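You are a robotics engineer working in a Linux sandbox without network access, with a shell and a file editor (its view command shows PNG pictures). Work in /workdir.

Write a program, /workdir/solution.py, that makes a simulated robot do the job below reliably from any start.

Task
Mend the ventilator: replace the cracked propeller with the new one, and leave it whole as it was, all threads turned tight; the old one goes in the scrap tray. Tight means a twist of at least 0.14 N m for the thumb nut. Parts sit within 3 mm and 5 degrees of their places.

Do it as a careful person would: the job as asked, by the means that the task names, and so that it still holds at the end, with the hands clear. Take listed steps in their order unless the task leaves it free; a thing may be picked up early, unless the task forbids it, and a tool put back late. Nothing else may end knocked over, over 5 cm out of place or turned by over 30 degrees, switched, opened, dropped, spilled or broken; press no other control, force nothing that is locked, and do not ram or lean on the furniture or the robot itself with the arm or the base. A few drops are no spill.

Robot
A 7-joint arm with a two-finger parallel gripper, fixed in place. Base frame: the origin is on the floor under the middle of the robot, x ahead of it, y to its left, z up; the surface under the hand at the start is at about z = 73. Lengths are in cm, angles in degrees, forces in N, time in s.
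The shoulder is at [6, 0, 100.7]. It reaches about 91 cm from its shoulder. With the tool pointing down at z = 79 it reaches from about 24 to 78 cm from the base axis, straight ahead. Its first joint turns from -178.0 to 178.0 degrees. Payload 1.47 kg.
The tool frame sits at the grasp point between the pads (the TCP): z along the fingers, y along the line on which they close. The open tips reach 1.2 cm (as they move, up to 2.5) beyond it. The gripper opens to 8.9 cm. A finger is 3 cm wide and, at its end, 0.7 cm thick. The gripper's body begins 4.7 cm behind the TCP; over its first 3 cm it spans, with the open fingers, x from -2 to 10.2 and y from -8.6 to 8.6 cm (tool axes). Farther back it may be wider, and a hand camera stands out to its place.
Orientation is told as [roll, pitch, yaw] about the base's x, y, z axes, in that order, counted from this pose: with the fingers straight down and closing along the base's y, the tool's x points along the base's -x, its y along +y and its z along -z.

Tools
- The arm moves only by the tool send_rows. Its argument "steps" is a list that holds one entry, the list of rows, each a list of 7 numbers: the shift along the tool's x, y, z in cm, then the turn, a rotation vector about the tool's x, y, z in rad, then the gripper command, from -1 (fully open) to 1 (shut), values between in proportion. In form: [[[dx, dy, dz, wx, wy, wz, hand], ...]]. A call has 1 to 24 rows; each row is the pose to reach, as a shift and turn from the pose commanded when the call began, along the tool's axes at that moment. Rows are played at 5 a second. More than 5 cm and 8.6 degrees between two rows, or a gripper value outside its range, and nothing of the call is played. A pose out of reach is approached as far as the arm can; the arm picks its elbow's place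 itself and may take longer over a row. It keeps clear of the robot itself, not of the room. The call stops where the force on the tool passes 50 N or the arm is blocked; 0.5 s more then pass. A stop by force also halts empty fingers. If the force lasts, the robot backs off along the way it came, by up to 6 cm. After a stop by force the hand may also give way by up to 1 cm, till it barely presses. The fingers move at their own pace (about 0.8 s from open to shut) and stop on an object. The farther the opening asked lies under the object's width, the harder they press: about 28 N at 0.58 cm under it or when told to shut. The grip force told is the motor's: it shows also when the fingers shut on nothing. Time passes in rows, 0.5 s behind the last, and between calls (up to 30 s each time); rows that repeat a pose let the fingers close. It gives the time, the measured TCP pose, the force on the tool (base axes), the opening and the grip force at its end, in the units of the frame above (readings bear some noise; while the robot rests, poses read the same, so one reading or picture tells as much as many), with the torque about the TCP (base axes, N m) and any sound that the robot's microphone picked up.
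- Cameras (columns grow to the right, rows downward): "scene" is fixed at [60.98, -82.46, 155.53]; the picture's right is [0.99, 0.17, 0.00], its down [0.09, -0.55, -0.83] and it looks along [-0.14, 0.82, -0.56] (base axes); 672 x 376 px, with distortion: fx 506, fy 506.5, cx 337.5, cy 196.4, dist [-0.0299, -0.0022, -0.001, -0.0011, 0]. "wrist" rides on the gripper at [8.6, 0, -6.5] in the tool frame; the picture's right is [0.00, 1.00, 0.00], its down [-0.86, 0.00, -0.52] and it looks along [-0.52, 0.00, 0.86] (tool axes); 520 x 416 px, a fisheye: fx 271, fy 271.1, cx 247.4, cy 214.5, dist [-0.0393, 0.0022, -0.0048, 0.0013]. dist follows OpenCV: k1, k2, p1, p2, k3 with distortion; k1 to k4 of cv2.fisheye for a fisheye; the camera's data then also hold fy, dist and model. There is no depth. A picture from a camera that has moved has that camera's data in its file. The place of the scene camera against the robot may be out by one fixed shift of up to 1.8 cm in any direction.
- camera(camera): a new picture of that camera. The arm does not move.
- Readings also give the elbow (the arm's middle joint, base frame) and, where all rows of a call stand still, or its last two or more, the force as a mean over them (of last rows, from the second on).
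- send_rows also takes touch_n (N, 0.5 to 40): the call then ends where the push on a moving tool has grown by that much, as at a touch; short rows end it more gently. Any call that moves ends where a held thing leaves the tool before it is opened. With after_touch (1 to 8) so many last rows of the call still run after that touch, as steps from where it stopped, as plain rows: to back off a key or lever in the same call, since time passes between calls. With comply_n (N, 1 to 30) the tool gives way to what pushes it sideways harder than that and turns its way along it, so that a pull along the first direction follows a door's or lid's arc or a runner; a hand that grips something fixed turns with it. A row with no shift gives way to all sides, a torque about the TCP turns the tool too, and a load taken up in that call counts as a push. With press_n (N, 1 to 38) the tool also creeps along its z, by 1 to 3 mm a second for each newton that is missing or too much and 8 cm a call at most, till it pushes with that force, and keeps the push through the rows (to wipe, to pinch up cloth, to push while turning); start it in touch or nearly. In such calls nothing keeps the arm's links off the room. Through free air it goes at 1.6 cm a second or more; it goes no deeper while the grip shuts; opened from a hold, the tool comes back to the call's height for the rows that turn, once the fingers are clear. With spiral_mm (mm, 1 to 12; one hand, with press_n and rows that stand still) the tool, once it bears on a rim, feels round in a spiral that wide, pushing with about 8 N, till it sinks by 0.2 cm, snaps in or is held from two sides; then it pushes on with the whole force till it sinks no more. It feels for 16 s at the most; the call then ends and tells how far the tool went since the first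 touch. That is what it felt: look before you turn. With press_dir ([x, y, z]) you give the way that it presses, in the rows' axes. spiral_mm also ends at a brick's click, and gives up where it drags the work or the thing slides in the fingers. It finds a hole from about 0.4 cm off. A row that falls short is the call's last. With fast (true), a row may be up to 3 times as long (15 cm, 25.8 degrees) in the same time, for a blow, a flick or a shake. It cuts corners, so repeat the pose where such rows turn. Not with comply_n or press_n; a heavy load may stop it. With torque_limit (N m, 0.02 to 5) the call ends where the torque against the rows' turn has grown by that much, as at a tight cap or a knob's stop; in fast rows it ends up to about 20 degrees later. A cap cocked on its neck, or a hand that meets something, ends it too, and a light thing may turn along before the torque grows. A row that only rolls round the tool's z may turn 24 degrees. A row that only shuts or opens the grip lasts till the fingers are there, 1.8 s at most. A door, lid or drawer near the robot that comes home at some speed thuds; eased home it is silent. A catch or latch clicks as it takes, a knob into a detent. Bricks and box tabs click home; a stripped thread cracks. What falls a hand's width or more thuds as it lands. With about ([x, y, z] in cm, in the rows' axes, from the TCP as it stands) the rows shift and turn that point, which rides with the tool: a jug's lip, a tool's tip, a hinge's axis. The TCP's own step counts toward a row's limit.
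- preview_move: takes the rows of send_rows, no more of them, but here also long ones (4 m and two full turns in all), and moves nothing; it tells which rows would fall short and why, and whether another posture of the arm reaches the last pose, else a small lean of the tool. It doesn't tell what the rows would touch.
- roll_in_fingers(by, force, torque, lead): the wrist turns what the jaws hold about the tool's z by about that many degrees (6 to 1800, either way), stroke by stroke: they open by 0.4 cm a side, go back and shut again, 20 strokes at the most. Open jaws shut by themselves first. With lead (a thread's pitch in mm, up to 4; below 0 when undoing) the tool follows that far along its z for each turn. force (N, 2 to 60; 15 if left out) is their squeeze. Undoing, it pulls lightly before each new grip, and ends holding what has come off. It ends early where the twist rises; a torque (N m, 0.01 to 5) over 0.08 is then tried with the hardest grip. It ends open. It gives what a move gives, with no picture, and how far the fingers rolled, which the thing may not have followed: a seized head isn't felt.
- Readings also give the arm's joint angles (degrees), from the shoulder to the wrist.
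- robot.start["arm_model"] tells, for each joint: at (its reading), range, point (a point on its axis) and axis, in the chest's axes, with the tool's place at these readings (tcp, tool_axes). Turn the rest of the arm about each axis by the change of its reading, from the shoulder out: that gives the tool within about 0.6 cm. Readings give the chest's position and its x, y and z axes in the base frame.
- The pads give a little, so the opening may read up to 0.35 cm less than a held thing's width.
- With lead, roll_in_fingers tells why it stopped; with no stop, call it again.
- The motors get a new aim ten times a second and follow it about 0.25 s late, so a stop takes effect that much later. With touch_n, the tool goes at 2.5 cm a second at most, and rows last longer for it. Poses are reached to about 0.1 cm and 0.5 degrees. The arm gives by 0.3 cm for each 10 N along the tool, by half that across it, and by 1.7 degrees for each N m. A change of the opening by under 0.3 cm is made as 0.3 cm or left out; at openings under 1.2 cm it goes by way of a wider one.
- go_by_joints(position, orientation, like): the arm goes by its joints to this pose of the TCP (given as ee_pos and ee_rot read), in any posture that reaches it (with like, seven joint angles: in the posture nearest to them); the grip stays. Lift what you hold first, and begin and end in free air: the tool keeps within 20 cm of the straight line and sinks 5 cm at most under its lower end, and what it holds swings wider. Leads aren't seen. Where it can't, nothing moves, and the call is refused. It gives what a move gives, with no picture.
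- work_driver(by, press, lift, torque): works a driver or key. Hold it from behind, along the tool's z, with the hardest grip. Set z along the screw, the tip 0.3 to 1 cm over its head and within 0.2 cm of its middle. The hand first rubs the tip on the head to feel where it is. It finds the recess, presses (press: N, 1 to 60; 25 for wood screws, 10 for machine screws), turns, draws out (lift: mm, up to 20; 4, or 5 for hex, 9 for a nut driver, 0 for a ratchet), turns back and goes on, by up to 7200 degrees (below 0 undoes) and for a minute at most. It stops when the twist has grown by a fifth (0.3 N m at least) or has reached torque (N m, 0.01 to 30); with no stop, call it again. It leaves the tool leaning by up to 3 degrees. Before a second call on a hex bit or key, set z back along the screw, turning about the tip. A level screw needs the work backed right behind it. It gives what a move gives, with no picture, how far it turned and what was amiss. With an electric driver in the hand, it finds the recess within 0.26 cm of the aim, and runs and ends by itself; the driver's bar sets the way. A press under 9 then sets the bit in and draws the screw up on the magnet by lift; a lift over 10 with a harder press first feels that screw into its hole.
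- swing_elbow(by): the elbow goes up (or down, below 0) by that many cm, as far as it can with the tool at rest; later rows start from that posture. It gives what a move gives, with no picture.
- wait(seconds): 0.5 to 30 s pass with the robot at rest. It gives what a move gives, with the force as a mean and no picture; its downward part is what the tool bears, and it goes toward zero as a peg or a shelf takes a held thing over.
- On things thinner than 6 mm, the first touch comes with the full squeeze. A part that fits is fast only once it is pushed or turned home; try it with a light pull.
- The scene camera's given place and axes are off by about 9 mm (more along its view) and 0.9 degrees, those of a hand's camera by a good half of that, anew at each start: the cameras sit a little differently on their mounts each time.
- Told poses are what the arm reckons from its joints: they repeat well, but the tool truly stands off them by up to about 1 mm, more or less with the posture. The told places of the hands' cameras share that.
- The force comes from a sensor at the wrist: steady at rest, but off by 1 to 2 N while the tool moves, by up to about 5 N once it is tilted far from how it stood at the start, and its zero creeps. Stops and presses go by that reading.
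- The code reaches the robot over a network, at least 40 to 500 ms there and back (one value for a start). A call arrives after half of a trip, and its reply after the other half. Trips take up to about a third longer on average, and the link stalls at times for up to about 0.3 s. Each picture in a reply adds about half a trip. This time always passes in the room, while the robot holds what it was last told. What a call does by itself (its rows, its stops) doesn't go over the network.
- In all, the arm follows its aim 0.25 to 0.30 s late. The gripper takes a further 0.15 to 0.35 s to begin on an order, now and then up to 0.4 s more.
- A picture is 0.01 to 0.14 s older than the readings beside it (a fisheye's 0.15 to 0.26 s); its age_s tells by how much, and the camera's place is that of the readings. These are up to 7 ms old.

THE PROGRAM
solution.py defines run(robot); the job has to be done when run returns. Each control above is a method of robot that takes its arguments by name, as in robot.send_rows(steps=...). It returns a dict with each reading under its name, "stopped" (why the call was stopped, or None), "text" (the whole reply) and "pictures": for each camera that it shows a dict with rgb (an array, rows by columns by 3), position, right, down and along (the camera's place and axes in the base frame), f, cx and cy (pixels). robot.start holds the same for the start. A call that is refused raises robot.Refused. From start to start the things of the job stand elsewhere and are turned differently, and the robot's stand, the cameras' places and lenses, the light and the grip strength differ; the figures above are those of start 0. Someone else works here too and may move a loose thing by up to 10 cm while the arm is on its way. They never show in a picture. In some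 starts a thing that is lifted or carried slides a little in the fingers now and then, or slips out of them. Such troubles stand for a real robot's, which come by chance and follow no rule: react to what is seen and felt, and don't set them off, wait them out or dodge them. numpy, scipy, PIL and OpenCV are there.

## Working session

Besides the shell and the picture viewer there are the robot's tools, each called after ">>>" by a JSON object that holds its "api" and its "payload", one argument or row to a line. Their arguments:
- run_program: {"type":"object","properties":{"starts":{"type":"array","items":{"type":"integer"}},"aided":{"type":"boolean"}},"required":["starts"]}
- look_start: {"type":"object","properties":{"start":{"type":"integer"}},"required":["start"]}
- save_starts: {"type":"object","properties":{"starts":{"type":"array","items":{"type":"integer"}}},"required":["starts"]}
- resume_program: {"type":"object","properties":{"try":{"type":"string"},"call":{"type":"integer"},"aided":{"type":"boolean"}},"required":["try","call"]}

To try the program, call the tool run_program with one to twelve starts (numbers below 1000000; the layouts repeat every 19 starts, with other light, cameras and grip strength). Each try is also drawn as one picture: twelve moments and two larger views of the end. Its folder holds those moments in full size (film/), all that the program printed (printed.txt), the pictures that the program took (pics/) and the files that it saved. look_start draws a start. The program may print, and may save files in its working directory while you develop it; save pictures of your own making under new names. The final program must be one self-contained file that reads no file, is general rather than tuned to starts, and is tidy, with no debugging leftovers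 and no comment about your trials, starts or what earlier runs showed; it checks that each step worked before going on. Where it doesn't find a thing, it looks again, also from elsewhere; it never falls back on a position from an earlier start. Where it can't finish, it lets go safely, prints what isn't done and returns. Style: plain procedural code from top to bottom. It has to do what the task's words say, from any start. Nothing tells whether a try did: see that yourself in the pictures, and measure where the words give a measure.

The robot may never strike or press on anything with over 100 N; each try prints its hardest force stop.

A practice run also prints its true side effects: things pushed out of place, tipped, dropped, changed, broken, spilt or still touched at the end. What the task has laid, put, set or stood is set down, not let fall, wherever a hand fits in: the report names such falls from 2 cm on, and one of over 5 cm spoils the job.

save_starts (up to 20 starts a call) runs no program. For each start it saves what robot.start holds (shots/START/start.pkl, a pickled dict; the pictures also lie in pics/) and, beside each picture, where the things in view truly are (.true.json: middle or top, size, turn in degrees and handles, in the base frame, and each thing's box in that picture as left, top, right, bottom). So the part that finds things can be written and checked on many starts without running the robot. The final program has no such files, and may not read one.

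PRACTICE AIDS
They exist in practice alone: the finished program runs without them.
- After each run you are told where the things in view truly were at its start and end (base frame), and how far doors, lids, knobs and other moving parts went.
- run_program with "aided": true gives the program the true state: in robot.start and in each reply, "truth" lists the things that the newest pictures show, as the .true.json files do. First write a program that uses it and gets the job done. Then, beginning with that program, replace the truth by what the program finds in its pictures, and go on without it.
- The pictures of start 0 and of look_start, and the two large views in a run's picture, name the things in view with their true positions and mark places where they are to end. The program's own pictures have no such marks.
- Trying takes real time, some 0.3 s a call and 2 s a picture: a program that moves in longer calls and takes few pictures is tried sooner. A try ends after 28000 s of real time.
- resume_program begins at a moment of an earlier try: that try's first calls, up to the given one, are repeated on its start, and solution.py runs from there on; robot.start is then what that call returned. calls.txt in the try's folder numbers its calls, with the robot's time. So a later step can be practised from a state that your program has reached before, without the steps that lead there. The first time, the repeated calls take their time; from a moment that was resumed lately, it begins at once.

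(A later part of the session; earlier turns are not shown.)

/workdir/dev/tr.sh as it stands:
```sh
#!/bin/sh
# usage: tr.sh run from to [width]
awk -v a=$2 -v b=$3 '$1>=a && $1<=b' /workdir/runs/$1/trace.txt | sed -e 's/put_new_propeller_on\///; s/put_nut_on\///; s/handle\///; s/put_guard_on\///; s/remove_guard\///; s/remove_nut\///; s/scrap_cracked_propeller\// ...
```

```bash
cd /workdir; sh dev/tr.sh 060_start104 186 372 215
```

```text
186 step/handle_nut/take/approach/look CAM ventilator [46.9, 45.2, 79.6] -57.0 0; new [46.8, 45.2, 83.4] -153.0 0; thumb [63.0, 6.4, 74.0] -70.0 0; wire [45.0, 20.8, 75.2] -47.0 0; cracked [17.5, 58.0, 75.0] -41.0 0
187 t440.8 handle_nut/take/approach/move  {'touch_n': 8, 'n': 10, 'd': [-0.1, 0.0, 4.24]} -> [62.96, 6.25, 78.76] [0.0, 0.0, -55.1] F[0.4, 0.1, 0.4] T[-0.03, 0.06, 0.01] g4.84 e122 j7=-128.6 J[23, 34, -20]b6 
188 t441.8 step/handle_nut/take/approach/look wait {'seconds': 0.5} -> [62.95, 6.24, 78.75] [0.0, 0.0, -55.1] F[0.41, 0.07, 0.28] T[-0.02, 0.06, 0.0] g4.84 e122 j7=-128.6 J[23, 34, -20]b6 
189 step/handle_nut/take/approach/look CAM ventilator [46.9, 45.2, 79.6] -57.0 0; new [46.8, 45.2, 83.4] -153.0 0; thumb [63.0, 6.4, 74.0] -70.0 0; wire [45.0, 20.8, 75.2] -47.0 0; cracked [17.5, 58.0, 75.0] -41.0 0
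190 t443.9 handle_nut/take/approach/move  {'touch_n': 3, 'n': 7, 'd': [0.03, 0.01, 2.8]} -> [62.92, 6.29, 75.96] [0.0, 0.0, -55.1] F[0.3, 0.1, 0.2] T[-0.03, 0.05, 0.01] g4.84 e121 j7=-129.1 J[22, 37, -18]b6 
191 t445.0 step/handle_nut/take/approach/look wait {'seconds': 0.5} -> [62.92, 6.29, 75.97] [0.0, 0.0, -55.1] F[0.33, 0.12, 0.29] T[-0.02, 0.07, 0.01] g4.84 e121 j7=-129.1 J[22, 37, -18]b6 
192 step/handle_nut/take/approach/look CAM ventilator [46.9, 45.2, 79.6] -57.0 0; new [46.8, 45.2, 83.4] -153.0 0; thumb [63.0, 6.4, 74.0] -70.0 0; wire [45.0, 20.8, 75.2] -47.0 0; cracked [17.5, 58.0, 75.0] -41.0 0
193 t447.1 handle_nut/take/squeeze/set_fingers/stay  {'n': 1, 'd': [0.0, 0.0, 0.0]} -> [62.92, 6.28, 75.98] [0.0, 0.0, -55.1] F[0.31, 0.1, 0.32] T[-0.02, 0.05, 0.01] g2.96 e121 j7=-129.1 J[22, 37, -18]b6 
194 t448.5 step/handle_nut/take/move  {'touch_n': 6, 'n': 4, 'd': [0.0, 0.0, -1.47]} -> [62.93, 6.28, 77.37] [0.0, 0.0, -55.1] F[0.4, 0.0, -0.1] T[-0.02, 0.07, 0.0] g2.96 e122 j7=-128.6 J[23, 36, -18]b6 
195 t450.8 handle_nut/take/rise/move  {'n': 8, 'd': [-0.0, 0.0, -16.63]} -> [62.9, 6.25, 94.07] [0.0, 0.0, -55.1] F[0.2, 0.0, -0.1] T[-0.01, 0.04, 0.0] g2.96 e126 j7=-124.5 J[25, 22, -22]b6 
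196 t452.3 fit_nut/slide_on_shaft/line_up/travel/move  {'n': 16, 'd': [41.03, 9.05, 0.07]} -> [57.12, 20.28, 94.08] [0.1, -0.2, -28.6] F[0.3, 0.6, 0.1] T[-0.08, 0.05, 0.0] g1.84 e127 j7=-132.4 J[33, 17, -13]b22 hear
197 t453.8 handle_nut/let_go/set_fingers/stay  {'n': 1, 'd': [0.0, 0.0, 0.0]} -> [57.12, 20.33, 94.08] [0.1, -0.2, -28.7] F[0.3, 0.0, 0.15] T[0.01, 0.04, 0.01] g4.76 e127 j7=-132.3 J[33, 17, -13]b22 
198 t455.2 step/handle_nut/let_go/move  {'n': 4, 'd': [-0.01, 0.0, -2.5]} -> [57.1, 20.26, 96.63] [0.1, -0.2, -28.7] F[0.4, 0.0, 0.0] T[-0.02, 0.06, 0.0] g4.76 e128 j7=-132.0 J[33, 16, -12]b22 
199 t456.0 handle_nut/take/approach/set_fingers/stay  {'n': 1, 'd': [0.0, 0.0, 0.0]} -> [57.1, 20.26, 96.59] [0.1, -0.2, -28.7] F[0.38, 0.03, 0.03] T[-0.02, 0.08, 0.0] g4.76 e127 j7=-132.0 J[33, 16, -12]b22 
200 t457.6 handle_nut/take/approach/travel/move  {'n': 5, 'd': [0.0, 0.02, 2.59]} -> [57.1, 20.33, 93.95] [0.1, 0.0, -0.1] F[0.3, 0.1, 0.2] T[-0.02, 0.05, 0.01] g4.76 e127 j7=-160.1 J[29, 17, -8]b22 
201 t458.7 handle_nut/take/approach/locate/search/look wait {'seconds': 0.5} -> [57.11, 20.32, 93.97] [0.1, -0.1, -0.2] F[0.4, 0.13, 0.26] T[-0.02, 0.07, 0.0] g4.76 e127 j7=-160.0 J[29, 17, -8]b22 
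202 handle_nut/take/approach/locate/search/look CAM ventilator [46.9, 45.2, 79.6] -57.0 0; new [46.8, 45.2, 83.4] -153.0 0; thumb [67.4, 48.2, 74.5] 118.0 90; wire [45.0, 20.8, 75.2] -47.0 0; cracked [17.5, 58.0, 75
203 t460.0 take/approach/locate/search/travel/move  {'n': 2, 'd': [-0.01, -0.04, -0.03]} -> [57.12, 20.22, 93.98] [-0.4, -0.1, 2.0] F[0.5, 0.1, 0.3] T[-0.03, 0.07, 0.01] g4.76 e127 j7=-161.8 J[29, 17, -8]b22 
204 t461.0 handle_nut/take/approach/locate/search/look wait {'seconds': 0.5} -> [57.12, 20.21, 93.98] [-0.4, -0.1, 2.0] F[0.41, 0.16, 0.29] T[-0.03, 0.05, 0.0] g4.76 e127 j7=-161.8 J[29, 17, -8]b22 
205 handle_nut/take/approach/locate/search/look CAM ventilator [46.9, 45.2, 79.6] -57.0 0; new [46.8, 45.2, 83.4] -153.0 0; thumb [67.4, 48.2, 74.5] 118.0 90; wire [45.0, 20.8, 75.2] -47.0 0; cracked [17.5, 58.0, 75
206 t466.1 take/approach/locate/search/travel/move  {'n': 21, 'd': [-0.0, 0.06, -0.02]} -> [57.11, 20.26, 94.0] [-0.3, -0.1, -158.2] F[0.4, 0.1, 0.2] T[-0.02, 0.05, 0.0] g4.76 e127 j7=-6.4 J[44, 18, -26]b22 
207 t467.6 take/approach/locate/search/travel/move  {'n': 4, 'd': [0.02, -0.01, 0.0]} -> [57.15, 20.32, 94.06] [0.1, -0.1, -178.5] F[0.2, 0.1, 0.1] T[-0.01, 0.04, 0.01] g4.76 e127 j7=12.9 J[49, 19, -31]b22 
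208 t468.6 handle_nut/take/approach/locate/search/look wait {'seconds': 0.5} -> [57.14, 20.31, 94.03] [0.1, -0.1, -178.5] F[0.23, 0.09, 0.09] T[-0.02, 0.03, 0.01] g4.76 e127 j7=12.8 J[49, 19, -31]b22 
209 handle_nut/take/approach/locate/search/look CAM ventilator [46.9, 45.2, 79.6] -57.0 0; new [46.8, 45.2, 83.4] -153.0 0; thumb [67.4, 48.2, 74.5] 118.0 90; wire [45.0, 20.8, 75.2] -47.0 0; cracked [17.5, 58.0, 75
210 t473.7 take/approach/locate/search/travel/move  {'n': 21, 'd': [-0.03, 0.04, -8.86]} -> [57.15, 20.27, 102.9] [0.3, -0.1, -18.6] F[0.3, 0.1, 0.1] T[-0.03, 0.05, 0.0] g4.76 e128 j7=-142.3 J[34, 14, -14]b22 
211 t475.1 take/approach/locate/search/travel/move  {'n': 4, 'd': [0.03, 0.01, -1.1]} -> [57.1, 20.31, 104.01] [-0.3, 0.0, 1.8] F[0.3, 0.0, 0.2] T[-0.02, 0.04, 0.0] g4.76 e128 j7=-161.9 J[32, 14, -11]b22 
212 t476.2 handle_nut/take/approach/locate/search/look wait {'seconds': 0.5} -> [57.11, 20.3, 104.02] [-0.3, 0.0, 1.8] F[0.32, -0.01, 0.21] T[-0.01, 0.04, 0.0] g4.76 e128 j7=-161.9 J[32, 14, -11]b22 
213 handle_nut/take/approach/locate/search/look CAM ventilator [46.9, 45.2, 79.6] -57.0 0; new [46.8, 45.2, 83.4] -153.0 0; thumb [67.4, 48.2, 74.5] 118.0 90; wire [45.0, 20.8, 75.2] -47.0 0; cracked [17.5, 58.0, 75
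214 t478.5 take/approach/locate/search/travel/move  {'n': 7, 'd': [-3.42, 21.88, 9.91]} -> [59.76, 42.19, 93.96] [0.1, 0.2, 1.8] F[0.2, 0.0, 0.0] T[-0.02, 0.05, 0.01] g4.76 e116 j7=-144.8 J[40, 50, -4]b38 
215 t479.6 handle_nut/take/approach/locate/search/look wait {'seconds': 0.5} -> [59.77, 42.2, 94.0] [0.1, 0.2, 1.8] F[0.26, 0.12, 0.1] T[-0.02, 0.05, 0.0] g4.76 e116 j7=-144.8 J[40, 50, -4]b38 
216 handle_nut/take/approach/locate/search/look CAM ventilator [46.9, 45.2, 79.6] -57.0 0; new [46.8, 45.2, 83.4] -153.0 0; thumb [67.4, 48.2, 74.5] 118.0 90; wire [45.0, 20.8, 75.2] -47.0 0; cracked [17.5, 58.0, 75
217 t484.3 handle_nut/take/approach/travel/move  {'n': 19, 'd': [-0.09, -0.0, -0.0]} -> [59.87, 42.23, 94.04] [0.1, 0.1, -141.9] F[0.2, 0.0, 0.2] T[-0.01, 0.03, 0.0] g4.76 e115 j7=-7.0 J[49, 52, -25]b38 
218 t489.5 handle_nut/take/approach/move  {'touch_n': 8, 'n': 23, 'd': [7.15, 0.0, 8.36]} -> [65.46, 46.69, 85.66] [0.0, 19.4, -141.9] F[0.2, 0.1, 0.3] T[-0.04, 0.04, 0.01] g4.76 e114 j7=-12.8 J[53, 54, -26]b38 
219 t491.9 handle_nut/take/approach/move  {'touch_n': 8, 'n': 9, 'd': [1.33, 0.08, 3.34]} -> [67.45, 48.04, 82.95] [0.0, 19.4, -141.9] F[0.1, 0.1, 0.3] T[-0.04, 0.02, 0.0] g4.76 e109 j7=-10.8 J[50, 64, -24]b38 
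220 t493.0 step/handle_nut/take/approach/look wait {'seconds': 0.5} -> [67.44, 48.05, 82.96] [0.0, 19.4, -141.9] F[0.13, 0.15, 0.32] T[-0.05, 0.03, 0.01] g4.76 e109 j7=-10.8 J[50, 63, -24]b38 
221 step/handle_nut/take/approach/look CAM ventilator [46.9, 45.2, 79.6] -57.0 0; new [46.8, 45.2, 83.4] -153.0 0; thumb [67.4, 48.2, 74.5] 118.0 90; wire [45.0, 20.8, 75.2] -47.0 0; cracked [17.5, 58.0, 75.0] -41.0
222 t495.7 handle_nut/take/approach/move  {'touch_n': 8, 'n': 10, 'd': [-1.57, -0.05, 3.91]} -> [67.31, 47.98, 78.69] [0.0, 19.4, -141.9] F[0.1, 0.3, 0.4] T[-0.06, 0.03, 0.01] g4.76 e108 j7=-11.4 J[50, 66, -23]b38 
223 t496.8 step/handle_nut/take/approach/look wait {'seconds': 0.5} -> [67.31, 48.0, 78.73] [0.0, 19.4, -141.9] F[0.09, 0.2, 0.26] T[-0.05, 0.03, 0.0] g4.76 e108 j7=-11.4 J[50, 66, -23]b38 
224 step/handle_nut/take/approach/look CAM ventilator [46.9, 45.2, 79.6] -57.0 0; new [46.8, 45.2, 83.4] -153.0 0; thumb [67.4, 48.2, 74.5] 118.0 90; wire [45.0, 20.8, 75.2] -47.0 0; cracked [17.5, 58.0, 75.0] -41.0
225 t498.9 handle_nut/take/approach/move  {'touch_n': 3, 'n': 7, 'd': [-0.96, -0.01, 2.61]} -> [67.23, 47.99, 75.95] [0.0, 19.4, -141.9] F[0.1, 0.1, 0.4] T[-0.04, 0.04, 0.01] g4.76 e107 j7=-11.6 J[49, 69, -22]b38 
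226 t500.0 step/handle_nut/take/approach/look wait {'seconds': 0.5} -> [67.23, 47.99, 75.95] [0.0, 19.4, -141.9] F[0.19, 0.08, 0.35] T[-0.02, 0.04, 0.02] g4.76 e107 j7=-11.6 J[49, 69, -22]b38 
227 step/handle_nut/take/approach/look CAM ventilator [46.9, 45.2, 79.6] -57.0 0; new [46.8, 45.2, 83.4] -153.0 0; thumb [67.4, 48.2, 74.5] 118.0 90; wire [45.0, 20.8, 75.2] -47.0 0; cracked [17.5, 58.0, 75.0] -41.0
228 t501.3 handle_nut/take/squeeze/set_fingers/stay  {'n': 1, 'd': [0.0, 0.0, 0.0]} -> [67.23, 47.99, 75.97] [0.0, 19.4, -142.4] F[0.18, 0.02, 0.57] T[-0.03, 0.03, 0.01] g3.16 e107 j7=-11.0 J[49, 69, -22]b38 
229 t502.8 step/handle_nut/take/move  {'touch_n': 6, 'n': 4, 'd': [0.49, 0.0, -1.4]} -> [67.21, 47.94, 77.39] [0.0, 19.4, -142.4] F[0.1, 0.2, 0.1] T[-0.04, 0.03, 0.0] g3.16 e108 j7=-10.9 J[49, 67, -23]b38 
230 t503.9 handle_nut/take/rise/move  {'n': 3, 'd': [1.0, 0.0, -2.83]} -> [67.23, 47.92, 80.5] [0.0, 19.6, -142.4] F[0.2, 0.2, 0.3] T[-0.04, 0.04, 0.0] g2.04 e109 j7=-10.6 J[50, 64, -23]b38 stopped in row 3: the hel
231 t505.1 handle_nut/let_go/set_fingers/stay  {'n': 1, 'd': [0.0, 0.0, 0.0]} -> [67.24, 47.91, 80.49] [0.0, 19.6, -142.4] F[0.11, 0.2, 0.17] T[-0.05, 0.04, 0.0] g4.76 e109 j7=-10.6 J[50, 64, -23]b38 
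232 t506.6 step/handle_nut/let_go/move  {'n': 4, 'd': [0.84, 0.0, -2.36]} -> [67.23, 47.91, 83.03] [0.0, 19.6, -142.4] F[0.1, 0.0, 0.2] T[-0.02, 0.03, 0.01] g4.76 e110 j7=-10.1 J[50, 62, -23]b38 
233 t507.8 handle_nut/let_go/rise/move  {'n': 3, 'd': [1.01, 0.0, -2.83]} -> [67.22, 47.87, 85.98] [0.0, 19.6, -142.4] F[0.1, 0.2, 0.2] T[-0.04, 0.02, 0.0] g4.76 e111 j7=-9.4 J[50, 60, -24]b38 
234 t509.6 handle_nut/let_go/rise/move  {'n': 6, 'd': [-6.06, 0.07, -10.67]} -> [59.94, 42.18, 94.08] [0.1, 0.1, -142.4] F[0.3, 0.1, 0.4] T[-0.03, 0.05, 0.01] g4.76 e115 j7=-6.5 J[49, 52, -24]b38 
235 t510.5 handle_nut/take/approach/set_fingers/stay  {'n': 1, 'd': [0.0, 0.0, 0.0]} -> [59.9, 42.18, 94.01] [0.1, 0.0, -142.4] F[0.25, 0.2, 0.18] T[-0.04, 0.04, 0.01] g4.76 e115 j7=-6.5 J[49, 52, -24]b38 
236 t513.9 handle_nut/take/approach/travel/move  {'n': 14, 'd': [-0.02, -0.0, 0.01]} -> [59.88, 42.13, 93.98] [0.1, 0.0, -39.8] F[0.1, 0.3, 0.1] T[-0.06, 0.03, 0.01] g4.76 e116 j7=-104.9 J[42, 50, -9]b38 
237 t515.0 handle_nut/take/approach/locate/search/look wait {'seconds': 0.5} -> [59.87, 42.14, 94.0] [0.1, 0.0, -39.9] F[0.25, 0.26, 0.05] T[-0.06, 0.04, 0.01] g4.76 e116 j7=-104.8 J[42, 50, -9]b38 
238 handle_nut/take/approach/locate/search/look CAM ventilator [46.9, 45.2, 79.6] -57.0 0; new [46.8, 45.2, 83.4] -153.0 0; thumb [69.5, 50.4, 74.0] 83.0 0; wire [45.0, 20.8, 75.2] -47.0 0; cracked [17.5, 58.0, 75.0
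239 t518.6 handle_nut/take/approach/travel/move  {'n': 14, 'd': [0.43, 0.12, 0.0]} -> [59.61, 42.57, 93.97] [0.0, 0.0, -141.8] F[0.2, 0.2, 0.2] T[-0.03, 0.03, 0.01] g4.76 e115 j7=-7.2 J[50, 52, -26]b38 
240 t523.9 handle_nut/take/approach/move  {'touch_n': 8, 'n': 23, 'd': [8.27, 0.01, 7.26]} -> [66.06, 47.64, 86.77] [0.0, 25.6, -141.7] F[0.1, 0.1, 0.1] T[-0.03, 0.02, 0.01] g4.76 e115 j7=-13.7 J[53, 52, -23]b38 
241 t527.1 handle_nut/take/approach/move  {'touch_n': 8, 'n': 13, 'd': [2.27, 0.02, 5.32]} -> [69.48, 50.3, 82.9] [0.0, 25.6, -141.7] F[0.0, 0.2, 0.4] T[-0.06, 0.02, 0.0] g4.76 e107 j7=-9.5 J[48, 68, -22]b38 
242 t528.1 step/handle_nut/take/approach/look wait {'seconds': 0.5} -> [69.47, 50.3, 82.92] [0.0, 25.6, -141.7] F[0.07, 0.25, 0.31] T[-0.06, 0.03, 0.0] g4.76 e107 j7=-9.5 J[48, 68, -22]b38 
243 step/handle_nut/take/approach/look CAM ventilator [46.9, 45.2, 79.6] -57.0 0; new [46.8, 45.2, 83.4] -153.0 0; thumb [69.5, 50.4, 74.0] 83.0 0; wire [45.0, 20.8, 75.2] -47.0 0; cracked [17.5, 58.0, 75.0] -41.0 0
244 t529.9 handle_nut/take/approach/move  {'touch_n': 8, 'n': 10, 'd': [-1.88, -0.03, 3.72]} -> [69.45, 50.34, 81.33] [0.0, 25.6, -141.7] F[0.0, 0.3, 0.1] T[-0.06, 0.02, 0.0] g4.76 e107 j7=-9.6 J[48, 69, -21]b38 sto
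245 t531.1 handle_nut/take/approach/move  {'n': 3, 'd': [0.86, 0.0, -1.8]} -> [69.5, 50.29, 83.43] [0.0, 25.6, -141.7] F[0.2, 0.2, 0.1] T[-0.04, 0.04, 0.01] g4.76 e108 j7=-9.3 J[48, 67, -21]b38 
246 t532.4 take/approach/travel/rise/move  {'n': 3, 'd': [1.3, 0.0, -2.71]} -> [69.51, 50.32, 86.37] [0.0, 25.6, -141.7] F[0.3, 0.2, 0.2] T[-0.04, 0.05, 0.01] g4.76 e109 j7=-8.5 J[47, 65, -22]b38 
247 t534.4 take/approach/travel/rise/move  {'n': 7, 'd': [-8.07, 0.02, -12.33]} -> [59.72, 42.48, 94.09] [0.0, 0.0, -141.3] F[0.0, 0.1, 0.3] T[-0.02, 0.01, 0.01] g4.76 e115 j7=-6.8 J[48, 52, -22]b38 
248 t538.2 handle_nut/take/approach/travel/move  {'n': 16, 'd': [-0.06, -0.1, 0.09]} -> [59.61, 42.47, 94.01] [-0.1, -0.1, -20.1] F[0.4, 0.2, 0.1] T[-0.04, 0.07, 0.01] g4.76 e115 j7=-123.0 J[41, 50, -5]b38 
249 t539.3 handle_nut/take/approach/locate/search/look wait {'seconds': 0.5} -> [59.59, 42.48, 94.0] [-0.2, -0.1, -20.1] F[0.33, 0.22, 0.11] T[-0.04, 0.05, 0.0] g4.76 e115 j7=-122.9 J[41, 50, -5]b38 
250 handle_nut/take/approach/locate/search/look CAM ventilator [46.9, 45.2, 79.6] -57.0 0; new [46.8, 45.2, 83.4] -153.0 0; thumb [69.5, 50.4, 74.0] 83.0 0; wire [45.0, 20.8, 75.2] -47.0 0; cracked [17.5, 58.0, 75.0
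251 t543.3 handle_nut/take/approach/travel/move  {'n': 16, 'd': [-0.02, 0.03, -0.0]} -> [59.59, 42.55, 93.96] [-0.2, 0.0, -141.7] F[0.3, 0.2, 0.2] T[-0.04, 0.05, 0.01] g4.76 e115 j7=-6.8 J[49, 52, -24]b38 
252 t548.6 handle_nut/take/approach/move  {'touch_n': 8, 'n': 23, 'd': [8.28, 0.05, 7.25]} -> [66.09, 47.59, 86.71] [-0.1, 25.5, -141.5] F[0.0, 0.1, 0.4] T[-0.04, 0.02, 0.01] g4.76 e115 j7=-13.0 J[52, 51, -21]b38 
253 t551.8 handle_nut/take/approach/move  {'touch_n': 8, 'n': 13, 'd': [2.31, -0.02, 5.27]} -> [69.48, 50.31, 82.91] [-0.1, 25.5, -141.5] F[0.2, 0.1, 0.2] T[-0.03, 0.03, 0.01] g4.76 e107 j7=-9.0 J[47, 68, -20]b38 
254 t552.9 step/handle_nut/take/approach/look wait {'seconds': 0.5} -> [69.47, 50.32, 82.93] [-0.1, 25.5, -141.5] F[0.11, 0.11, 0.29] T[-0.03, 0.02, 0.01] g4.76 e107 j7=-9.0 J[47, 68, -20]b38 
255 step/handle_nut/take/approach/look CAM ventilator [46.9, 45.2, 79.6] -57.0 0; new [46.8, 45.2, 83.4] -153.0 0; thumb [69.5, 50.4, 74.0] 83.0 0; wire [45.0, 20.8, 75.2] -47.0 0; cracked [17.5, 58.0, 75.0] -41.0 0
256 t555.0 handle_nut/take/approach/move  {'touch_n': 8, 'n': 10, 'd': [-1.89, -0.01, 3.73]} -> [69.45, 50.29, 80.52] [-0.2, 25.5, -141.7] F[-0.1, 0.2, 0.1] T[-0.04, -0.01, 0.0] g4.76 e106 j7=-9.1 J[47, 70, -19]b38 
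257 t556.2 handle_nut/take/approach/move  {'n': 3, 'd': [0.86, -0.01, -1.81]} -> [69.44, 50.35, 82.6] [0.6, 25.7, -141.4] F[0.2, 0.1, 0.2] T[-0.03, 0.03, 0.01] g4.76 e107 j7=-8.5 J[47, 68, -20]b38 
258 t557.6 take/approach/travel/rise/move  {'n': 3, 'd': [1.3, 0.03, -2.7]} -> [69.53, 50.31, 85.64] [-0.2, 25.6, -141.8] F[0.2, 0.1, 0.2] T[-0.03, 0.04, 0.01] g4.76 e108 j7=-8.1 J[46, 66, -20]b38 
< truncated lines 74-114 >
...[0.17, 0.06, 0.24] T[-0.03, 0.03, 0.0] g4.76 e106 j7=-7.4 J[45, 70, -14]b38 
300 step/handle_nut/take/approach/look CAM ventilator [46.9, 45.2, 79.6] -57.0 0; new [46.8, 45.2, 83.4] -153.0 0; thumb [69.5, 50.4, 74.0] 83.0 0; wire [45.0, 20.8, 75.2] -47.0 0; cracked [17.5, 58.0, 75.0] -41.0 0
301 t642.6 handle_nut/take/approach/move  {'touch_n': 3, 'n': 7, 'd': [-1.23, 0.04, 2.58]} -> [69.37, 50.24, 76.21] [-0.6, 25.8, -142.2] F[0.5, -0.1, 0.3] T[0.0, 0.07, 0.04] g4.76 e104 j7=-6.9 J[44, 73, -13]b38 stop
302 t643.7 step/handle_nut/take/approach/look wait {'seconds': 0.5} -> [69.39, 50.23, 76.22] [-0.5, 25.8, -142.2] F[0.24, -0.08, 0.33] T[-0.01, 0.05, 0.03] g4.76 e104 j7=-6.9 J[44, 73, -13]b38 
303 step/handle_nut/take/approach/look CAM ventilator [46.9, 45.2, 79.6] -57.0 0; new [46.8, 45.2, 83.4] -153.0 0; thumb [69.5, 50.4, 74.0] 83.0 0; wire [45.0, 20.8, 75.2] -47.0 0; cracked [17.5, 58.0, 75.0] -41.0 0
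304 t645.8 handle_nut/take/squeeze/set_fingers/stay  {'n': 1, 'd': [0.0, 0.0, 0.0]} -> [69.39, 50.23, 76.23] [-0.5, 25.8, -142.2] F[0.24, -0.08, 0.34] T[-0.02, 0.06, 0.02] g2.96 e104 j7=-6.9 J[44, 73, -13]b38 
305 t647.2 step/handle_nut/take/move  {'touch_n': 6, 'n': 4, 'd': [0.53, -0.01, -1.1]} -> [69.4, 50.26, 77.5] [0.0, 25.6, -142.0] F[0.1, 0.0, 0.1] T[-0.01, 0.02, 0.01] g2.96 e105 j7=-6.4 J[44, 72, -14]b38 
306 t648.5 handle_nut/take/rise/move  {'n': 3, 'd': [1.3, 0.0, -2.71]} -> [69.38, 50.24, 80.5] [0.0, 25.6, -142.0] F[0.2, 0.2, 0.1] T[-0.03, 0.03, 0.0] g2.96 e107 j7=-6.2 J[45, 68, -14]b38 
307 t650.9 handle_nut/take/rise/move  {'n': 9, 'd': [-5.4, 0.08, -17.56]} -> [59.59, 42.48, 93.99] [-0.1, 25.8, -142.1] F[0.1, 0.1, 0.2] T[-0.03, 0.03, 0.0] g2.96 e124 j7=-8.0 J[53, 27, -17]b38 
308 t654.0 handle_nut/park/set_down/travel/move  {'n': 12, 'd': [-16.26, 26.68, -7.92]} -> [61.78, 10.33, 94.0] [0.0, 26.1, -169.5] F[-0.1, 0.1, 0.1] T[-0.02, 0.01, 0.0] g2.96 e129 j7=-6.0 J[43, 7, -33]b10 
309 t655.9 handle_nut/park/set_down/move  {'n': 21, 'd': [-6.0, 0.0, 12.15]} -> [61.77, 10.26, 88.78] [0.0, 25.9, -169.5] F[-0.1, -0.2, 0.3] T[0.0, 0.01, 0.01] g1.84 e128 j7=-13.2 J[40, 13, -28]b10 heard: thud | sto
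310 t657.0 handle_nut/let_go/set_fingers/stay  {'n': 1, 'd': [0.0, 0.0, 0.0]} -> [61.75, 10.27, 88.81] [0.0, 26.0, -169.5] F[-0.08, -0.01, 0.32] T[-0.01, 0.02, 0.02] g4.8 e128 j7=-13.2 J[40, 13, -28]b10 
311 t658.4 step/handle_nut/let_go/move  {'n': 4, 'd': [1.1, 0.0, -2.25]} -> [61.82, 10.23, 91.31] [0.0, 26.0, -169.5] F[-0.1, 0.0, 0.2] T[0.0, 0.0, 0.01] g4.8 e129 j7=-9.6 J[41, 10, -31]b10 
312 t660.0 handle_nut/let_go/rise/move  {'n': 5, 'd': [1.18, 0.0, -2.42]} -> [61.75, 10.27, 94.0] [0.2, -0.1, -169.6] F[0.2, 0.2, 0.1] T[-0.03, 0.03, 0.01] g4.8 e126 j7=-7.9 J[36, 22, -30]b10 
313 t660.9 handle_nut/take/approach/set_fingers/stay  {'n': 1, 'd': [0.0, 0.0, 0.0]} -> [61.74, 10.28, 93.98] [0.2, -0.1, -169.5] F[0.15, 0.18, 0.12] T[-0.03, 0.04, 0.01] g4.8 e126 j7=-7.9 J[36, 22, -30]b10 
314 t664.7 handle_nut/take/approach/travel/move  {'n': 16, 'd': [0.03, 0.03, -0.02]} -> [61.76, 10.25, 94.02] [0.0, 0.2, -49.8] F[0.3, 0.1, 0.1] T[-0.01, 0.05, 0.01] g4.8 e126 j7=-123.3 J[22, 20, -14]b10 
315 t665.7 handle_nut/take/approach/locate/search/look wait {'seconds': 0.5} -> [61.76, 10.24, 94.01] [0.0, 0.2, -49.9] F[0.31, 0.03, 0.15] T[-0.01, 0.05, 0.01] g4.8 e126 j7=-123.3 J[22, 20, -14]b10 
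316 handle_nut/take/approach/locate/search/look CAM ventilator [46.9, 45.2, 79.6] -57.0 0; new [46.8, 45.2, 83.4] -153.0 0; thumb [48.5, 15.8, 76.5] 50.0 5; wire [45.0, 20.8, 75.2] -47.0 0; cracked [17.5, 58.0, 75.0
317 t667.8 take/approach/locate/search/travel/move  {'n': 6, 'd': [0.01, 0.02, 0.01]} -> [61.84, 10.27, 94.02] [0.1, -0.1, -9.6] F[0.3, 0.1, 0.1] T[-0.02, 0.04, 0.01] g4.8 e126 j7=-161.9 J[16, 20, -7]b10 
318 t668.9 handle_nut/take/approach/locate/search/look wait {'seconds': 0.5} -> [61.83, 10.27, 94.01] [0.1, -0.1, -9.7] F[0.2, 0.1, 0.15] T[-0.01, 0.03, 0.0] g4.8 e126 j7=-161.8 J[16, 20, -7]b10 
319 handle_nut/take/approach/locate/search/look CAM ventilator [46.9, 45.2, 79.6] -57.0 0; new [46.8, 45.2, 83.4] -153.0 0; thumb [48.5, 15.8, 76.5] 50.0 5; wire [45.0, 20.8, 75.2] -47.0 0; cracked [17.5, 58.0, 75.0
320 t674.0 take/approach/locate/search/travel/move  {'n': 21, 'd': [0.05, -0.02, 0.01]} -> [61.75, 10.21, 93.96] [0.1, -0.1, -169.6] F[0.2, 0.2, 0.4] T[-0.03, 0.04, 0.01] g4.8 e126 j7=-8.0 J[36, 22, -30]b10 
321 t675.4 take/approach/locate/search/travel/move  {'n': 4, 'd': [0.03, -0.05, -0.04]} -> [61.75, 10.36, 94.07] [0.0, 0.4, 170.3] F[0.2, 0.1, 0.1] T[-0.01, 0.04, 0.01] g4.8 e126 j7=11.5 J[38, 23, -33]b11 
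322 t676.4 handle_nut/take/approach/locate/search/look wait {'seconds': 0.5} -> [61.75, 10.36, 94.06] [0.0, 0.4, 170.4] F[0.18, 0.11, 0.08] T[-0.02, 0.03, 0.01] g4.8 e126 j7=11.4 J[38, 23, -33]b11 
323 handle_nut/take/approach/locate/search/look CAM ventilator [46.9, 45.2, 79.6] -57.0 0; new [46.8, 45.2, 83.4] -153.0 0; thumb [48.5, 15.8, 76.5] 50.0 5; wire [45.0, 20.8, 75.2] -47.0 0; cracked [17.5, 58.0, 75.0
324 t681.5 take/approach/locate/search/travel/move  {'n': 21, 'd': [0.09, 0.08, -8.83]} -> [61.84, 10.18, 102.88] [0.1, 0.2, -29.7] F[0.1, 0.1, 0.1] T[-0.02, 0.02, 0.01] g4.8 e127 j7=-142.5 J[20, 18, -12]b10 
325 t682.9 take/approach/locate/search/travel/move  {'n': 4, 'd': [0.1, 0.04, -1.12]} -> [61.84, 10.27, 104.02] [0.2, 0.2, -9.6] F[0.3, 0.2, 0.2] T[-0.03, 0.05, 0.01] g4.8 e127 j7=-161.9 J[18, 18, -9]b10 
326 t684.0 handle_nut/take/approach/locate/search/look wait {'seconds': 0.5} -> [61.83, 10.27, 104.01] [0.1, 0.2, -9.7] F[0.28, 0.22, 0.16] T[-0.04, 0.05, 0.01] g4.8 e127 j7=-161.9 J[18, 18, -9]b10 
327 handle_nut/take/approach/locate/search/look CAM ventilator [46.9, 45.2, 79.6] -57.0 0; new [46.8, 45.2, 83.4] -153.0 0; thumb [48.5, 15.8, 76.5] 50.0 5; wire [45.0, 20.8, 75.2] -47.0 0; cracked [17.5, 58.0, 75.0
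328 t687.3 take/approach/locate/search/travel/move  {'n': 12, 'd': [0.06, -0.02, 0.01]} -> [61.73, 10.29, 103.95] [0.0, 0.0, -99.5] F[0.1, 0.1, 0.3] T[-0.01, 0.02, 0.02] g4.8 e127 j7=-74.2 J[27, 19, -20]b10 
329 t688.4 handle_nut/take/approach/locate/search/look wait {'seconds': 0.5} -> [61.73, 10.28, 103.97] [0.0, 0.0, -99.4] F[0.17, 0.09, 0.31] T[-0.02, 0.03, 0.01] g4.8 e127 j7=-74.3 J[27, 19, -20]b10 
330 handle_nut/take/approach/locate/search/look CAM ventilator [46.9, 45.2, 79.6] -57.0 0; new [46.8, 45.2, 83.4] -153.0 0; thumb [48.5, 15.8, 76.5] 50.0 5; wire [45.0, 20.8, 75.2] -47.0 0; cracked [17.5, 58.0, 75.0
331 t690.4 take/approach/locate/search/travel/move  {'n': 6, 'd': [2.69, -15.15, 9.97]} -> [47.16, 15.4, 94.0] [0.0, 0.0, -99.4] F[0.3, 0.2, 0.4] T[-0.03, 0.05, 0.01] g4.8 e130 j7=-59.2 J[35, -4, -14]b20 
332 t691.5 handle_nut/take/approach/locate/search/look wait {'seconds': 0.5} -> [47.21, 15.37, 94.02] [0.0, 0.0, -99.4] F[0.21, 0.05, 0.38] T[-0.02, 0.04, 0.01] g4.8 e130 j7=-59.2 J[35, -4, -14]b20 
333 handle_nut/take/approach/locate/search/look CAM ventilator [46.9, 45.2, 79.6] -57.0 0; new [46.8, 45.2, 83.4] -153.0 0; thumb [48.5, 15.8, 76.5] 50.0 5; wire [45.0, 20.8, 75.2] -47.0 0; cracked [17.5, 58.0, 75.0
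334 t694.6 take/approach/locate/search/travel/move  {'n': 11, 'd': [0.04, 0.0, -15.98]} -> [47.23, 15.42, 109.95] [0.4, 0.1, -179.7] F[0.2, 0.1, 0.1] T[-0.02, 0.03, 0.02] g4.8 e130 j7=21.4 J[30, -7, -8]b20 
335 t695.6 handle_nut/take/approach/locate/search/look wait {'seconds': 0.5} -> [47.21, 15.42, 109.93] [0.4, 0.0, -179.6] F[0.2, 0.04, 0.09] T[-0.01, 0.04, 0.01] g4.8 e130 j7=21.3 J[30, -7, -8]b20 
336 handle_nut/take/approach/locate/search/look CAM ventilator [46.9, 45.2, 79.6] -57.0 0; new [46.8, 45.2, 83.4] -153.0 0; thumb [48.5, 15.8, 76.5] 50.0 5; wire [45.0, 20.8, 75.2] -47.0 0; cracked [17.5, 58.0, 75.0
337 t697.5 take/approach/locate/search/travel/move  {'n': 5, 'd': [0.66, -0.4, 15.93]} -> [47.86, 15.78, 94.04] [-0.1, -0.1, -179.6] F[0.0, 0.0, 0.4] T[0.0, 0.01, 0.01] g4.8 e130 j7=20.5 J[29, -2, -8]b21 
338 t698.6 handle_nut/take/approach/locate/search/look wait {'seconds': 0.5} -> [47.86, 15.79, 94.06] [-0.1, -0.1, -179.6] F[0.16, -0.01, 0.24] T[0.0, 0.04, 0.01] g4.8 e130 j7=20.5 J[29, -2, -8]b21 
339 handle_nut/take/approach/locate/search/look CAM ventilator [46.9, 45.2, 79.6] -57.0 0; new [46.8, 45.2, 83.4] -153.0 0; thumb [48.5, 15.8, 76.5] 50.0 5; wire [45.0, 20.8, 75.2] -47.0 0; cracked [17.5, 58.0, 75.0
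340 t703.7 take/approach/locate/search/travel/move  {'n': 21, 'd': [-0.02, 0.04, -15.93]} -> [47.84, 15.67, 109.93] [0.4, -0.2, -19.9] F[0.2, 0.0, 0.2] T[-0.02, 0.04, 0.01] g4.8 e130 j7=-137.9 J[41, -7, -19]b21 
341 t705.1 take/approach/locate/search/travel/move  {'n': 4, 'd': [-0.02, 0.06, -2.07]} -> [47.85, 15.76, 112.01] [-0.2, 0.1, 0.8] F[0.2, 0.0, 0.0] T[-0.01, 0.04, 0.01] g4.8 e130 j7=-158.6 J[42, -5, -19]b21 
342 t706.2 handle_nut/take/approach/locate/search/look wait {'seconds': 0.5} -> [47.85, 15.74, 112.0] [-0.2, 0.1, 0.7] F[0.21, 0.01, 0.04] T[-0.02, 0.05, 0.02] g4.8 e130 j7=-158.5 J[41, -5, -19]b21 
343 handle_nut/take/approach/locate/search/look CAM ventilator [46.9, 45.2, 79.6] -57.0 0; new [46.8, 45.2, 83.4] -153.0 0; thumb [48.5, 15.8, 76.5] 50.0 5; wire [45.0, 20.8, 75.2] -47.0 0; cracked [17.5, 58.0, 75.0
344 t707.7 take/approach/set_fingers/stay  {'n': 1, 'd': [0.0, 0.0, 0.0]} -> [47.85, 15.74, 112.0] [-0.2, 0.1, 0.7] F[0.22, 0.0, 0.03] T[0.0, 0.04, 0.01] g5.6 e130 j7=-158.5 J[41, -5, -19]b21 
345 t710.3 take/approach/travel/move  {'n': 9, 'd': [0.65, 29.42, 17.9]} -> [46.72, 45.12, 94.06] [0.2, 0.0, -7.8] F[0.3, 0.1, 0.1] T[-0.03, 0.05, 0.01] g5.6 e124 j7=-126.8 J[54, 28, -8]b48 
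346 t711.4 take/approach/locate_housing/search/look wait {'seconds': 0.5} -> [46.72, 45.07, 94.02] [0.1, 0.0, -7.8] F[0.22, 0.06, 0.01] T[-0.02, 0.02, 0.01] g5.6 e124 j7=-126.8 J[54, 28, -8]b48 
347 take/approach/locate_housing/search/look CAM ventilator [46.9, 45.2, 79.6] -57.0 0; new [46.8, 45.2, 83.4] -153.0 0; thumb [48.5, 15.8, 76.5] 50.0 5; wire [45.0, 20.8, 75.2] -47.0 0; cracked [17.5, 58.0, 75.0] -
348 t712.6 take/approach/locate/search/look wait {'seconds': 0.5} -> [46.72, 45.07, 94.02] [0.1, 0.0, -7.8] F[0.21, 0.08, 0.02] T[-0.01, 0.03, 0.01] g5.6 e124 j7=-126.8 J[54, 28, -8]b48 
349 take/approach/locate/search/look CAM ventilator [46.9, 45.2, 79.6] -57.0 0; new [46.8, 45.2, 83.4] -153.0 0; thumb [48.5, 15.8, 76.5] 50.0 5; wire [45.0, 20.8, 75.2] -47.0 0; cracked [17.5, 58.0, 75.0] -41.0 0; 
350 t713.8 take/approach/travel/move  {'n': 2, 'd': [-0.08, 0.02, 0.02]} -> [46.83, 45.09, 94.01] [0.1, 0.0, -7.8] F[0.1, 0.1, 0.2] T[-0.02, 0.02, 0.01] g5.6 e124 j7=-126.9 J[54, 28, -8]b48 
351 t716.8 step/take/approach/move  {'touch_n': 8, 'n': 12, 'd': [0.03, -0.03, 5.11]} -> [46.78, 45.07, 88.88] [0.0, 0.1, -7.8] F[0.1, 0.2, 0.3] T[-0.03, 0.03, 0.02] g5.6 e123 j7=-126.9 J[54, 31, -7]b48 
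352 t718.8 step/take/approach/move  {'touch_n': 3, 'n': 7, 'd': [-0.02, 0.01, 2.78]} -> [46.83, 45.07, 86.08] [0.0, 0.1, -7.8] F[0.0, 0.2, 0.2] T[-0.03, 0.01, 0.02] g5.6 e123 j7=-127.0 J[53, 33, -7]b48 
353 t720.0 take/squeeze/set_fingers/stay  {'n': 1, 'd': [0.0, 0.0, 0.0]} -> [46.83, 45.08, 86.1] [0.0, 0.1, -7.8] F[0.14, 0.42, 0.29] T[-0.02, 0.0, 0.02] g4.12 e123 j7=-127.0 J[53, 33, -7]b48 
354 t722.9 step/take/move  {'touch_n': 6, 'n': 11, 'd': [0.01, 0.0, -5.0]} -> [46.78, 45.07, 91.17] [0.0, 0.1, -7.8] F[0.2, 0.1, -0.4] T[-0.02, 0.04, 0.01] g4.12 e124 j7=-127.3 J[55, 30, -9]b48 
355 t724.1 step/take/rise/move  {'n': 3, 'd': [0.0, 0.0, -2.83]} -> [46.83, 45.11, 93.92] [-0.4, -0.1, -7.8] F[0.3, 0.0, -0.4] T[-0.01, 0.06, 0.01] g4.12 e124 j7=-126.8 J[55, 29, -9]b48 
356 t727.8 park/set_down/travel/move  {'n': 15, 'd': [-17.03, -38.03, 0.22]} -> [58.4, 5.04, 93.94] [0.1, 0.0, -55.1] F[0.0, 0.3, -0.6] T[-0.06, 0.01, 0.02] g4.12 e128 j7=-124.5 J[32, 14, -29]b5 
357 t729.6 step/park/set_down/move  {'n': 6, 'd': [-0.01, 0.14, 12.14]} -> [58.47, 5.16, 81.76] [0.1, 0.0, -55.1] F[0.1, 0.1, -0.4] T[-0.02, 0.03, 0.02] g4.12 e125 j7=-129.6 J[30, 24, -26]b6 
358 t731.8 step/park/set_down/move  {'touch_n': 2.5, 'n': 8, 'd': [-0.07, 0.03, 3.26]} -> [58.57, 5.16, 78.52] [0.1, 0.0, -55.1] F[0.0, 0.1, -0.4] T[-0.03, 0.0, 0.01] g4.12 e124 j7=-131.1 J[28, 28, -24]b6 
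359 t734.2 step/park/set_down/move  {'touch_n': 2.5, 'n': 14, 'd': [-0.01, -0.05, 2.42]} -> [58.64, 5.11, 77.3] [0.1, -0.1, -55.1] F[0.0, 0.0, 0.4] T[-0.06, 0.04, 0.02] g4.12 e124 j7=-131.6 J[28, 30, -23]b6 stopped 
360 t735.6 park/set_down/let_go/set_fingers/stay  {'n': 1, 'd': [0.0, 0.0, 0.0]} -> [58.64, 5.11, 77.3] [0.1, -0.1, -55.1] F[0.16, 0.11, 0.25] T[-0.03, 0.03, 0.02] g5.56 e124 j7=-131.6 J[28, 30, -23]b6 
361 t737.1 park/set_down/let_go/move  {'n': 4, 'd': [-0.0, 0.0, -2.5]} -> [58.62, 5.15, 79.83] [0.1, -0.1, -55.1] F[0.1, 0.0, 0.1] T[-0.01, 0.02, 0.01] g5.56 e125 j7=-130.2 J[28, 27, -24]b6 
362 t739.1 park/set_down/let_go/rise/move  {'n': 7, 'd': [-0.02, 0.02, -14.17]} -> [58.62, 5.14, 94.0] [-0.2, 0.1, -55.0] F[0.1, 0.1, 0.0] T[-0.03, 0.03, 0.02] g5.56 e128 j7=-124.3 J[29, 14, -26]b6 
363 t740.4 step/take_fallen_nut/set_fingers/stay  {'n': 1, 'd': [0.0, 0.0, 0.0]} -> [58.62, 5.14, 94.0] [-0.2, 0.1, -55.0] F[0.11, 0.11, 0.07] T[-0.02, 0.03, 0.01] g4.76 e128 j7=-124.3 J[29, 14, -26]b6 
364 t743.2 take_fallen_nut/locate_housing/search/travel/move  {'n': 11, 'd': [39.5, 13.22, 0.02]} -> [46.77, 45.1, 93.95] [-0.3, 0.0, -55.0] F[0.2, 0.1, 0.1] T[-0.03, 0.03, 0.01] g4.76 e124 j7=-81.1 J[58, 29, -13]b4
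365 t744.2 step/take_fallen_nut/locate_housing/search/look wait {'seconds': 0.5} -> [46.8, 45.11, 93.91] [-0.2, 0.1, -55.0] F[0.09, 0.11, 0.09] T[-0.03, 0.02, 0.02] g4.76 e124 j7=-81.1 J[58, 29, -13]b48 
366 step/take_fallen_nut/locate_housing/search/look CAM ventilator [46.9, 45.2, 79.6] -57.0 0; new [58.7, 5.2, 74.6] 160.0 0; thumb [48.5, 15.8, 76.5] 50.0 5; wire [45.0, 20.8, 75.2] -47.0 0; cracked [17.5, 58.0, 75
367 t745.6 step/take_fallen_nut/travel/move  {'n': 3, 'd': [-0.04, 0.02, -0.09]} -> [46.82, 45.08, 94.09] [0.2, -0.2, -42.3] F[0.1, 0.1, 0.0] T[-0.02, 0.02, 0.01] g4.76 e124 j7=-92.9 J[56, 28, -10]b48 
368 t746.7 step/step/take_fallen_nut/look wait {'seconds': 0.5} -> [46.82, 45.08, 94.08] [0.2, -0.2, -42.4] F[0.07, 0.08, 0.08] T[-0.03, 0.01, 0.02] g4.76 e124 j7=-92.8 J[56, 28, -11]b48 
369 step/step/take_fallen_nut/look CAM ventilator [46.9, 45.2, 79.6] -57.0 0; new [58.7, 5.2, 74.6] 160.0 0; thumb [48.5, 15.8, 76.5] 50.0 5; wire [45.0, 20.8, 75.2] -47.0 0; cracked [17.5, 58.0, 75.0] -41.0 0; vent
370 t749.8 step/take_fallen_nut/travel/move  {'n': 12, 'd': [-0.01, 0.02, 0.08]} -> [46.81, 45.05, 93.97] [0.2, -0.1, -132.0] F[0.2, 0.2, 0.3] T[-0.05, 0.03, 0.01] g4.76 e124 j7=-7.6 J[66, 30, -24]b48 
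371 t750.9 step/step/take_fallen_nut/look wait {'seconds': 0.5} -> [46.82, 45.05, 93.98] [0.2, -0.1, -132.0] F[0.14, 0.14, 0.13] T[-0.02, 0.04, 0.01] g4.76 e124 j7=-7.7 J[66, 30, -24]b48 
372 step/step/take_fallen_nut/look CAM ventilator [46.9, 45.2, 79.6] -57.0 0; new [58.7, 5.2, 74.6] 160.0 0; thumb [48.5, 15.8, 76.5] 50.0 5; wire [45.0, 20.8, 75.2] -47.0 0; cracked [17.5, 58.0, 75.0] -41.0 0; vent
```

```bash
cd /workdir; awk '$1>=240 && $1<=302' runs/060_start104/trace.txt | grep -v CAM | grep -v "wait {" | sed -e 's/put_nut_on\///; s/handle_nut\///; s/handle\///; s/take\///' | sed -E 's/ T\[[^]]*\] g[0-9.]+//' | cut -c1-330 | grep "touch_n"
```

```text
240 t523.9 approach/move  {'touch_n': 8, 'n': 23, 'd': [8.27, 0.01, 7.26]} -> [66.06, 47.64, 86.77] [0.0, 25.6, -141.7] F[0.1, 0.1, 0.1] e115 j7=-13.7 J[53, 52, -23]b38 
241 t527.1 approach/move  {'touch_n': 8, 'n': 13, 'd': [2.27, 0.02, 5.32]} -> [69.48, 50.3, 82.9] [0.0, 25.6, -141.7] F[0.0, 0.2, 0.4] e107 j7=-9.5 J[48, 68, -22]b38 
244 t529.9 approach/move  {'touch_n': 8, 'n': 10, 'd': [-1.88, -0.03, 3.72]} -> [69.45, 50.34, 81.33] [0.0, 25.6, -141.7] F[0.0, 0.3, 0.1] e107 j7=-9.6 J[48, 69, -21]b38 stopped in row 5: the force on the tool changed by as much as was asked; the commanded pose now lies on the row's line, as far along as the tool got
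252 t548.6 approach/move  {'touch_n': 8, 'n': 23, 'd': [8.28, 0.05, 7.25]} -> [66.09, 47.59, 86.71] [-0.1, 25.5, -141.5] F[0.0, 0.1, 0.4] e115 j7=-13.0 J[52, 51, -21]b38 
253 t551.8 approach/move  {'touch_n': 8, 'n': 13, 'd': [2.31, -0.02, 5.27]} -> [69.48, 50.31, 82.91] [-0.1, 25.5, -141.5] F[0.2, 0.1, 0.2] e107 j7=-9.0 J[47, 68, -20]b38 
256 t555.0 approach/move  {'touch_n': 8, 'n': 10, 'd': [-1.89, -0.01, 3.73]} -> [69.45, 50.29, 80.52] [-0.2, 25.5, -141.7] F[-0.1, 0.2, 0.1] e106 j7=-9.1 J[47, 70, -19]b38 stopped in row 7: the force on the tool changed by as much as was asked; the commanded pose now lies on the row's line, as far along as the tool got
264 t574.1 approach/move  {'touch_n': 8, 'n': 23, 'd': [8.21, -0.02, 7.32]} -> [66.07, 47.64, 86.72] [0.1, 25.3, -141.6] F[0.1, 0.1, 0.5] e115 j7=-11.2 J[51, 51, -19]b38 
265 t577.3 approach/move  {'touch_n': 8, 'n': 13, 'd': [2.31, 0.01, 5.26]} -> [69.56, 50.33, 82.97] [0.0, 25.8, -141.7] F[0.1, -0.1, 0.3] e107 j7=-7.9 J[46, 67, -17]b38 
268 t581.1 approach/move  {'touch_n': 8, 'n': 10, 'd': [-2.0, -0.05, 3.74]} -> [69.37, 50.21, 78.71] [-0.3, 25.8, -141.6] F[0.2, -0.9, 1.4] e106 j7=-8.6 J[46, 70, -16]b38 
271 t584.0 approach/move  {'touch_n': 3, 'n': 7, 'd': [-1.2, -0.02, 2.52]} -> [69.34, 50.25, 77.11] [-0.1, 25.3, -141.6] F[0.4, 0.0, -0.3] e105 j7=-8.2 J[45, 72, -16]b38 stopped in row 6: the force on the tool changed by as much as was asked; the commanded pose now lies on the row's line, as far along as the tool got
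279 t603.1 approach/move  {'touch_n': 8, 'n': 23, 'd': [8.28, -0.03, 7.24]} -> [66.04, 47.58, 86.76] [-0.1, 25.8, -141.5] F[0.1, 0.0, 0.2] e116 j7=-10.7 J[50, 50, -17]b38 
280 t606.4 approach/move  {'touch_n': 8, 'n': 13, 'd': [2.3, 0.01, 5.34]} -> [69.43, 50.35, 82.94] [-0.4, 25.3, -141.7] F[0.0, 0.3, 0.4] e107 j7=-7.3 J[45, 67, -16]b38 
283 t610.1 approach/move  {'touch_n': 8, 'n': 10, 'd': [-1.89, 0.08, 3.71]} -> [69.45, 50.21, 78.76] [0.4, 25.4, -141.3] F[0.1, -0.1, 0.2] e106 j7=-7.4 J[45, 71, -15]b38 
286 t613.2 approach/move  {'touch_n': 3, 'n': 7, 'd': [-1.25, -0.06, 2.53]} -> [69.44, 50.27, 76.82] [-0.3, 25.8, -142.0] F[0.1, -0.1, 0.0] e105 j7=-7.3 J[45, 73, -14]b38 stopped in row 7: the force on the tool changed by as much as was asked; the commanded pose now lies on the row's line, as far along as the tool got
294 t632.4 approach/move  {'touch_n': 8, 'n': 23, 'd': [8.26, 0.08, 7.27]} -> [66.14, 47.54, 86.71] [0.1, 25.4, -141.5] F[0.1, 0.1, 0.3] e116 j7=-9.7 J[49, 50, -16]b38 
295 t635.6 approach/move  {'touch_n': 8, 'n': 13, 'd': [2.31, -0.11, 5.26]} -> [69.52, 50.36, 82.94] [0.1, 25.4, -141.5] F[0.0, 0.0, 0.2] e107 j7=-6.6 J[45, 67, -15]b38 
298 t639.4 approach/move  {'touch_n': 8, 'n': 10, 'd': [-1.98, 0.03, 3.71]} -> [69.32, 50.24, 78.78] [0.0, 26.0, -141.5] F[0.3, 0.1, 0.2] e106 j7=-7.4 J[45, 70, -14]b38 
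301 t642.6 approach/move  {'touch_n': 3, 'n': 7, 'd': [-1.23, 0.04, 2.58]} -> [69.37, 50.24, 76.21] [-0.6, 25.8, -142.2] F[0.5, -0.1, 0.3] e104 j7=-6.9 J[44, 73, -13]b38 stopped in row 7: the force on the tool changed by as much as was asked; the commanded pose now lies on the row's line, as far along as the tool got
```

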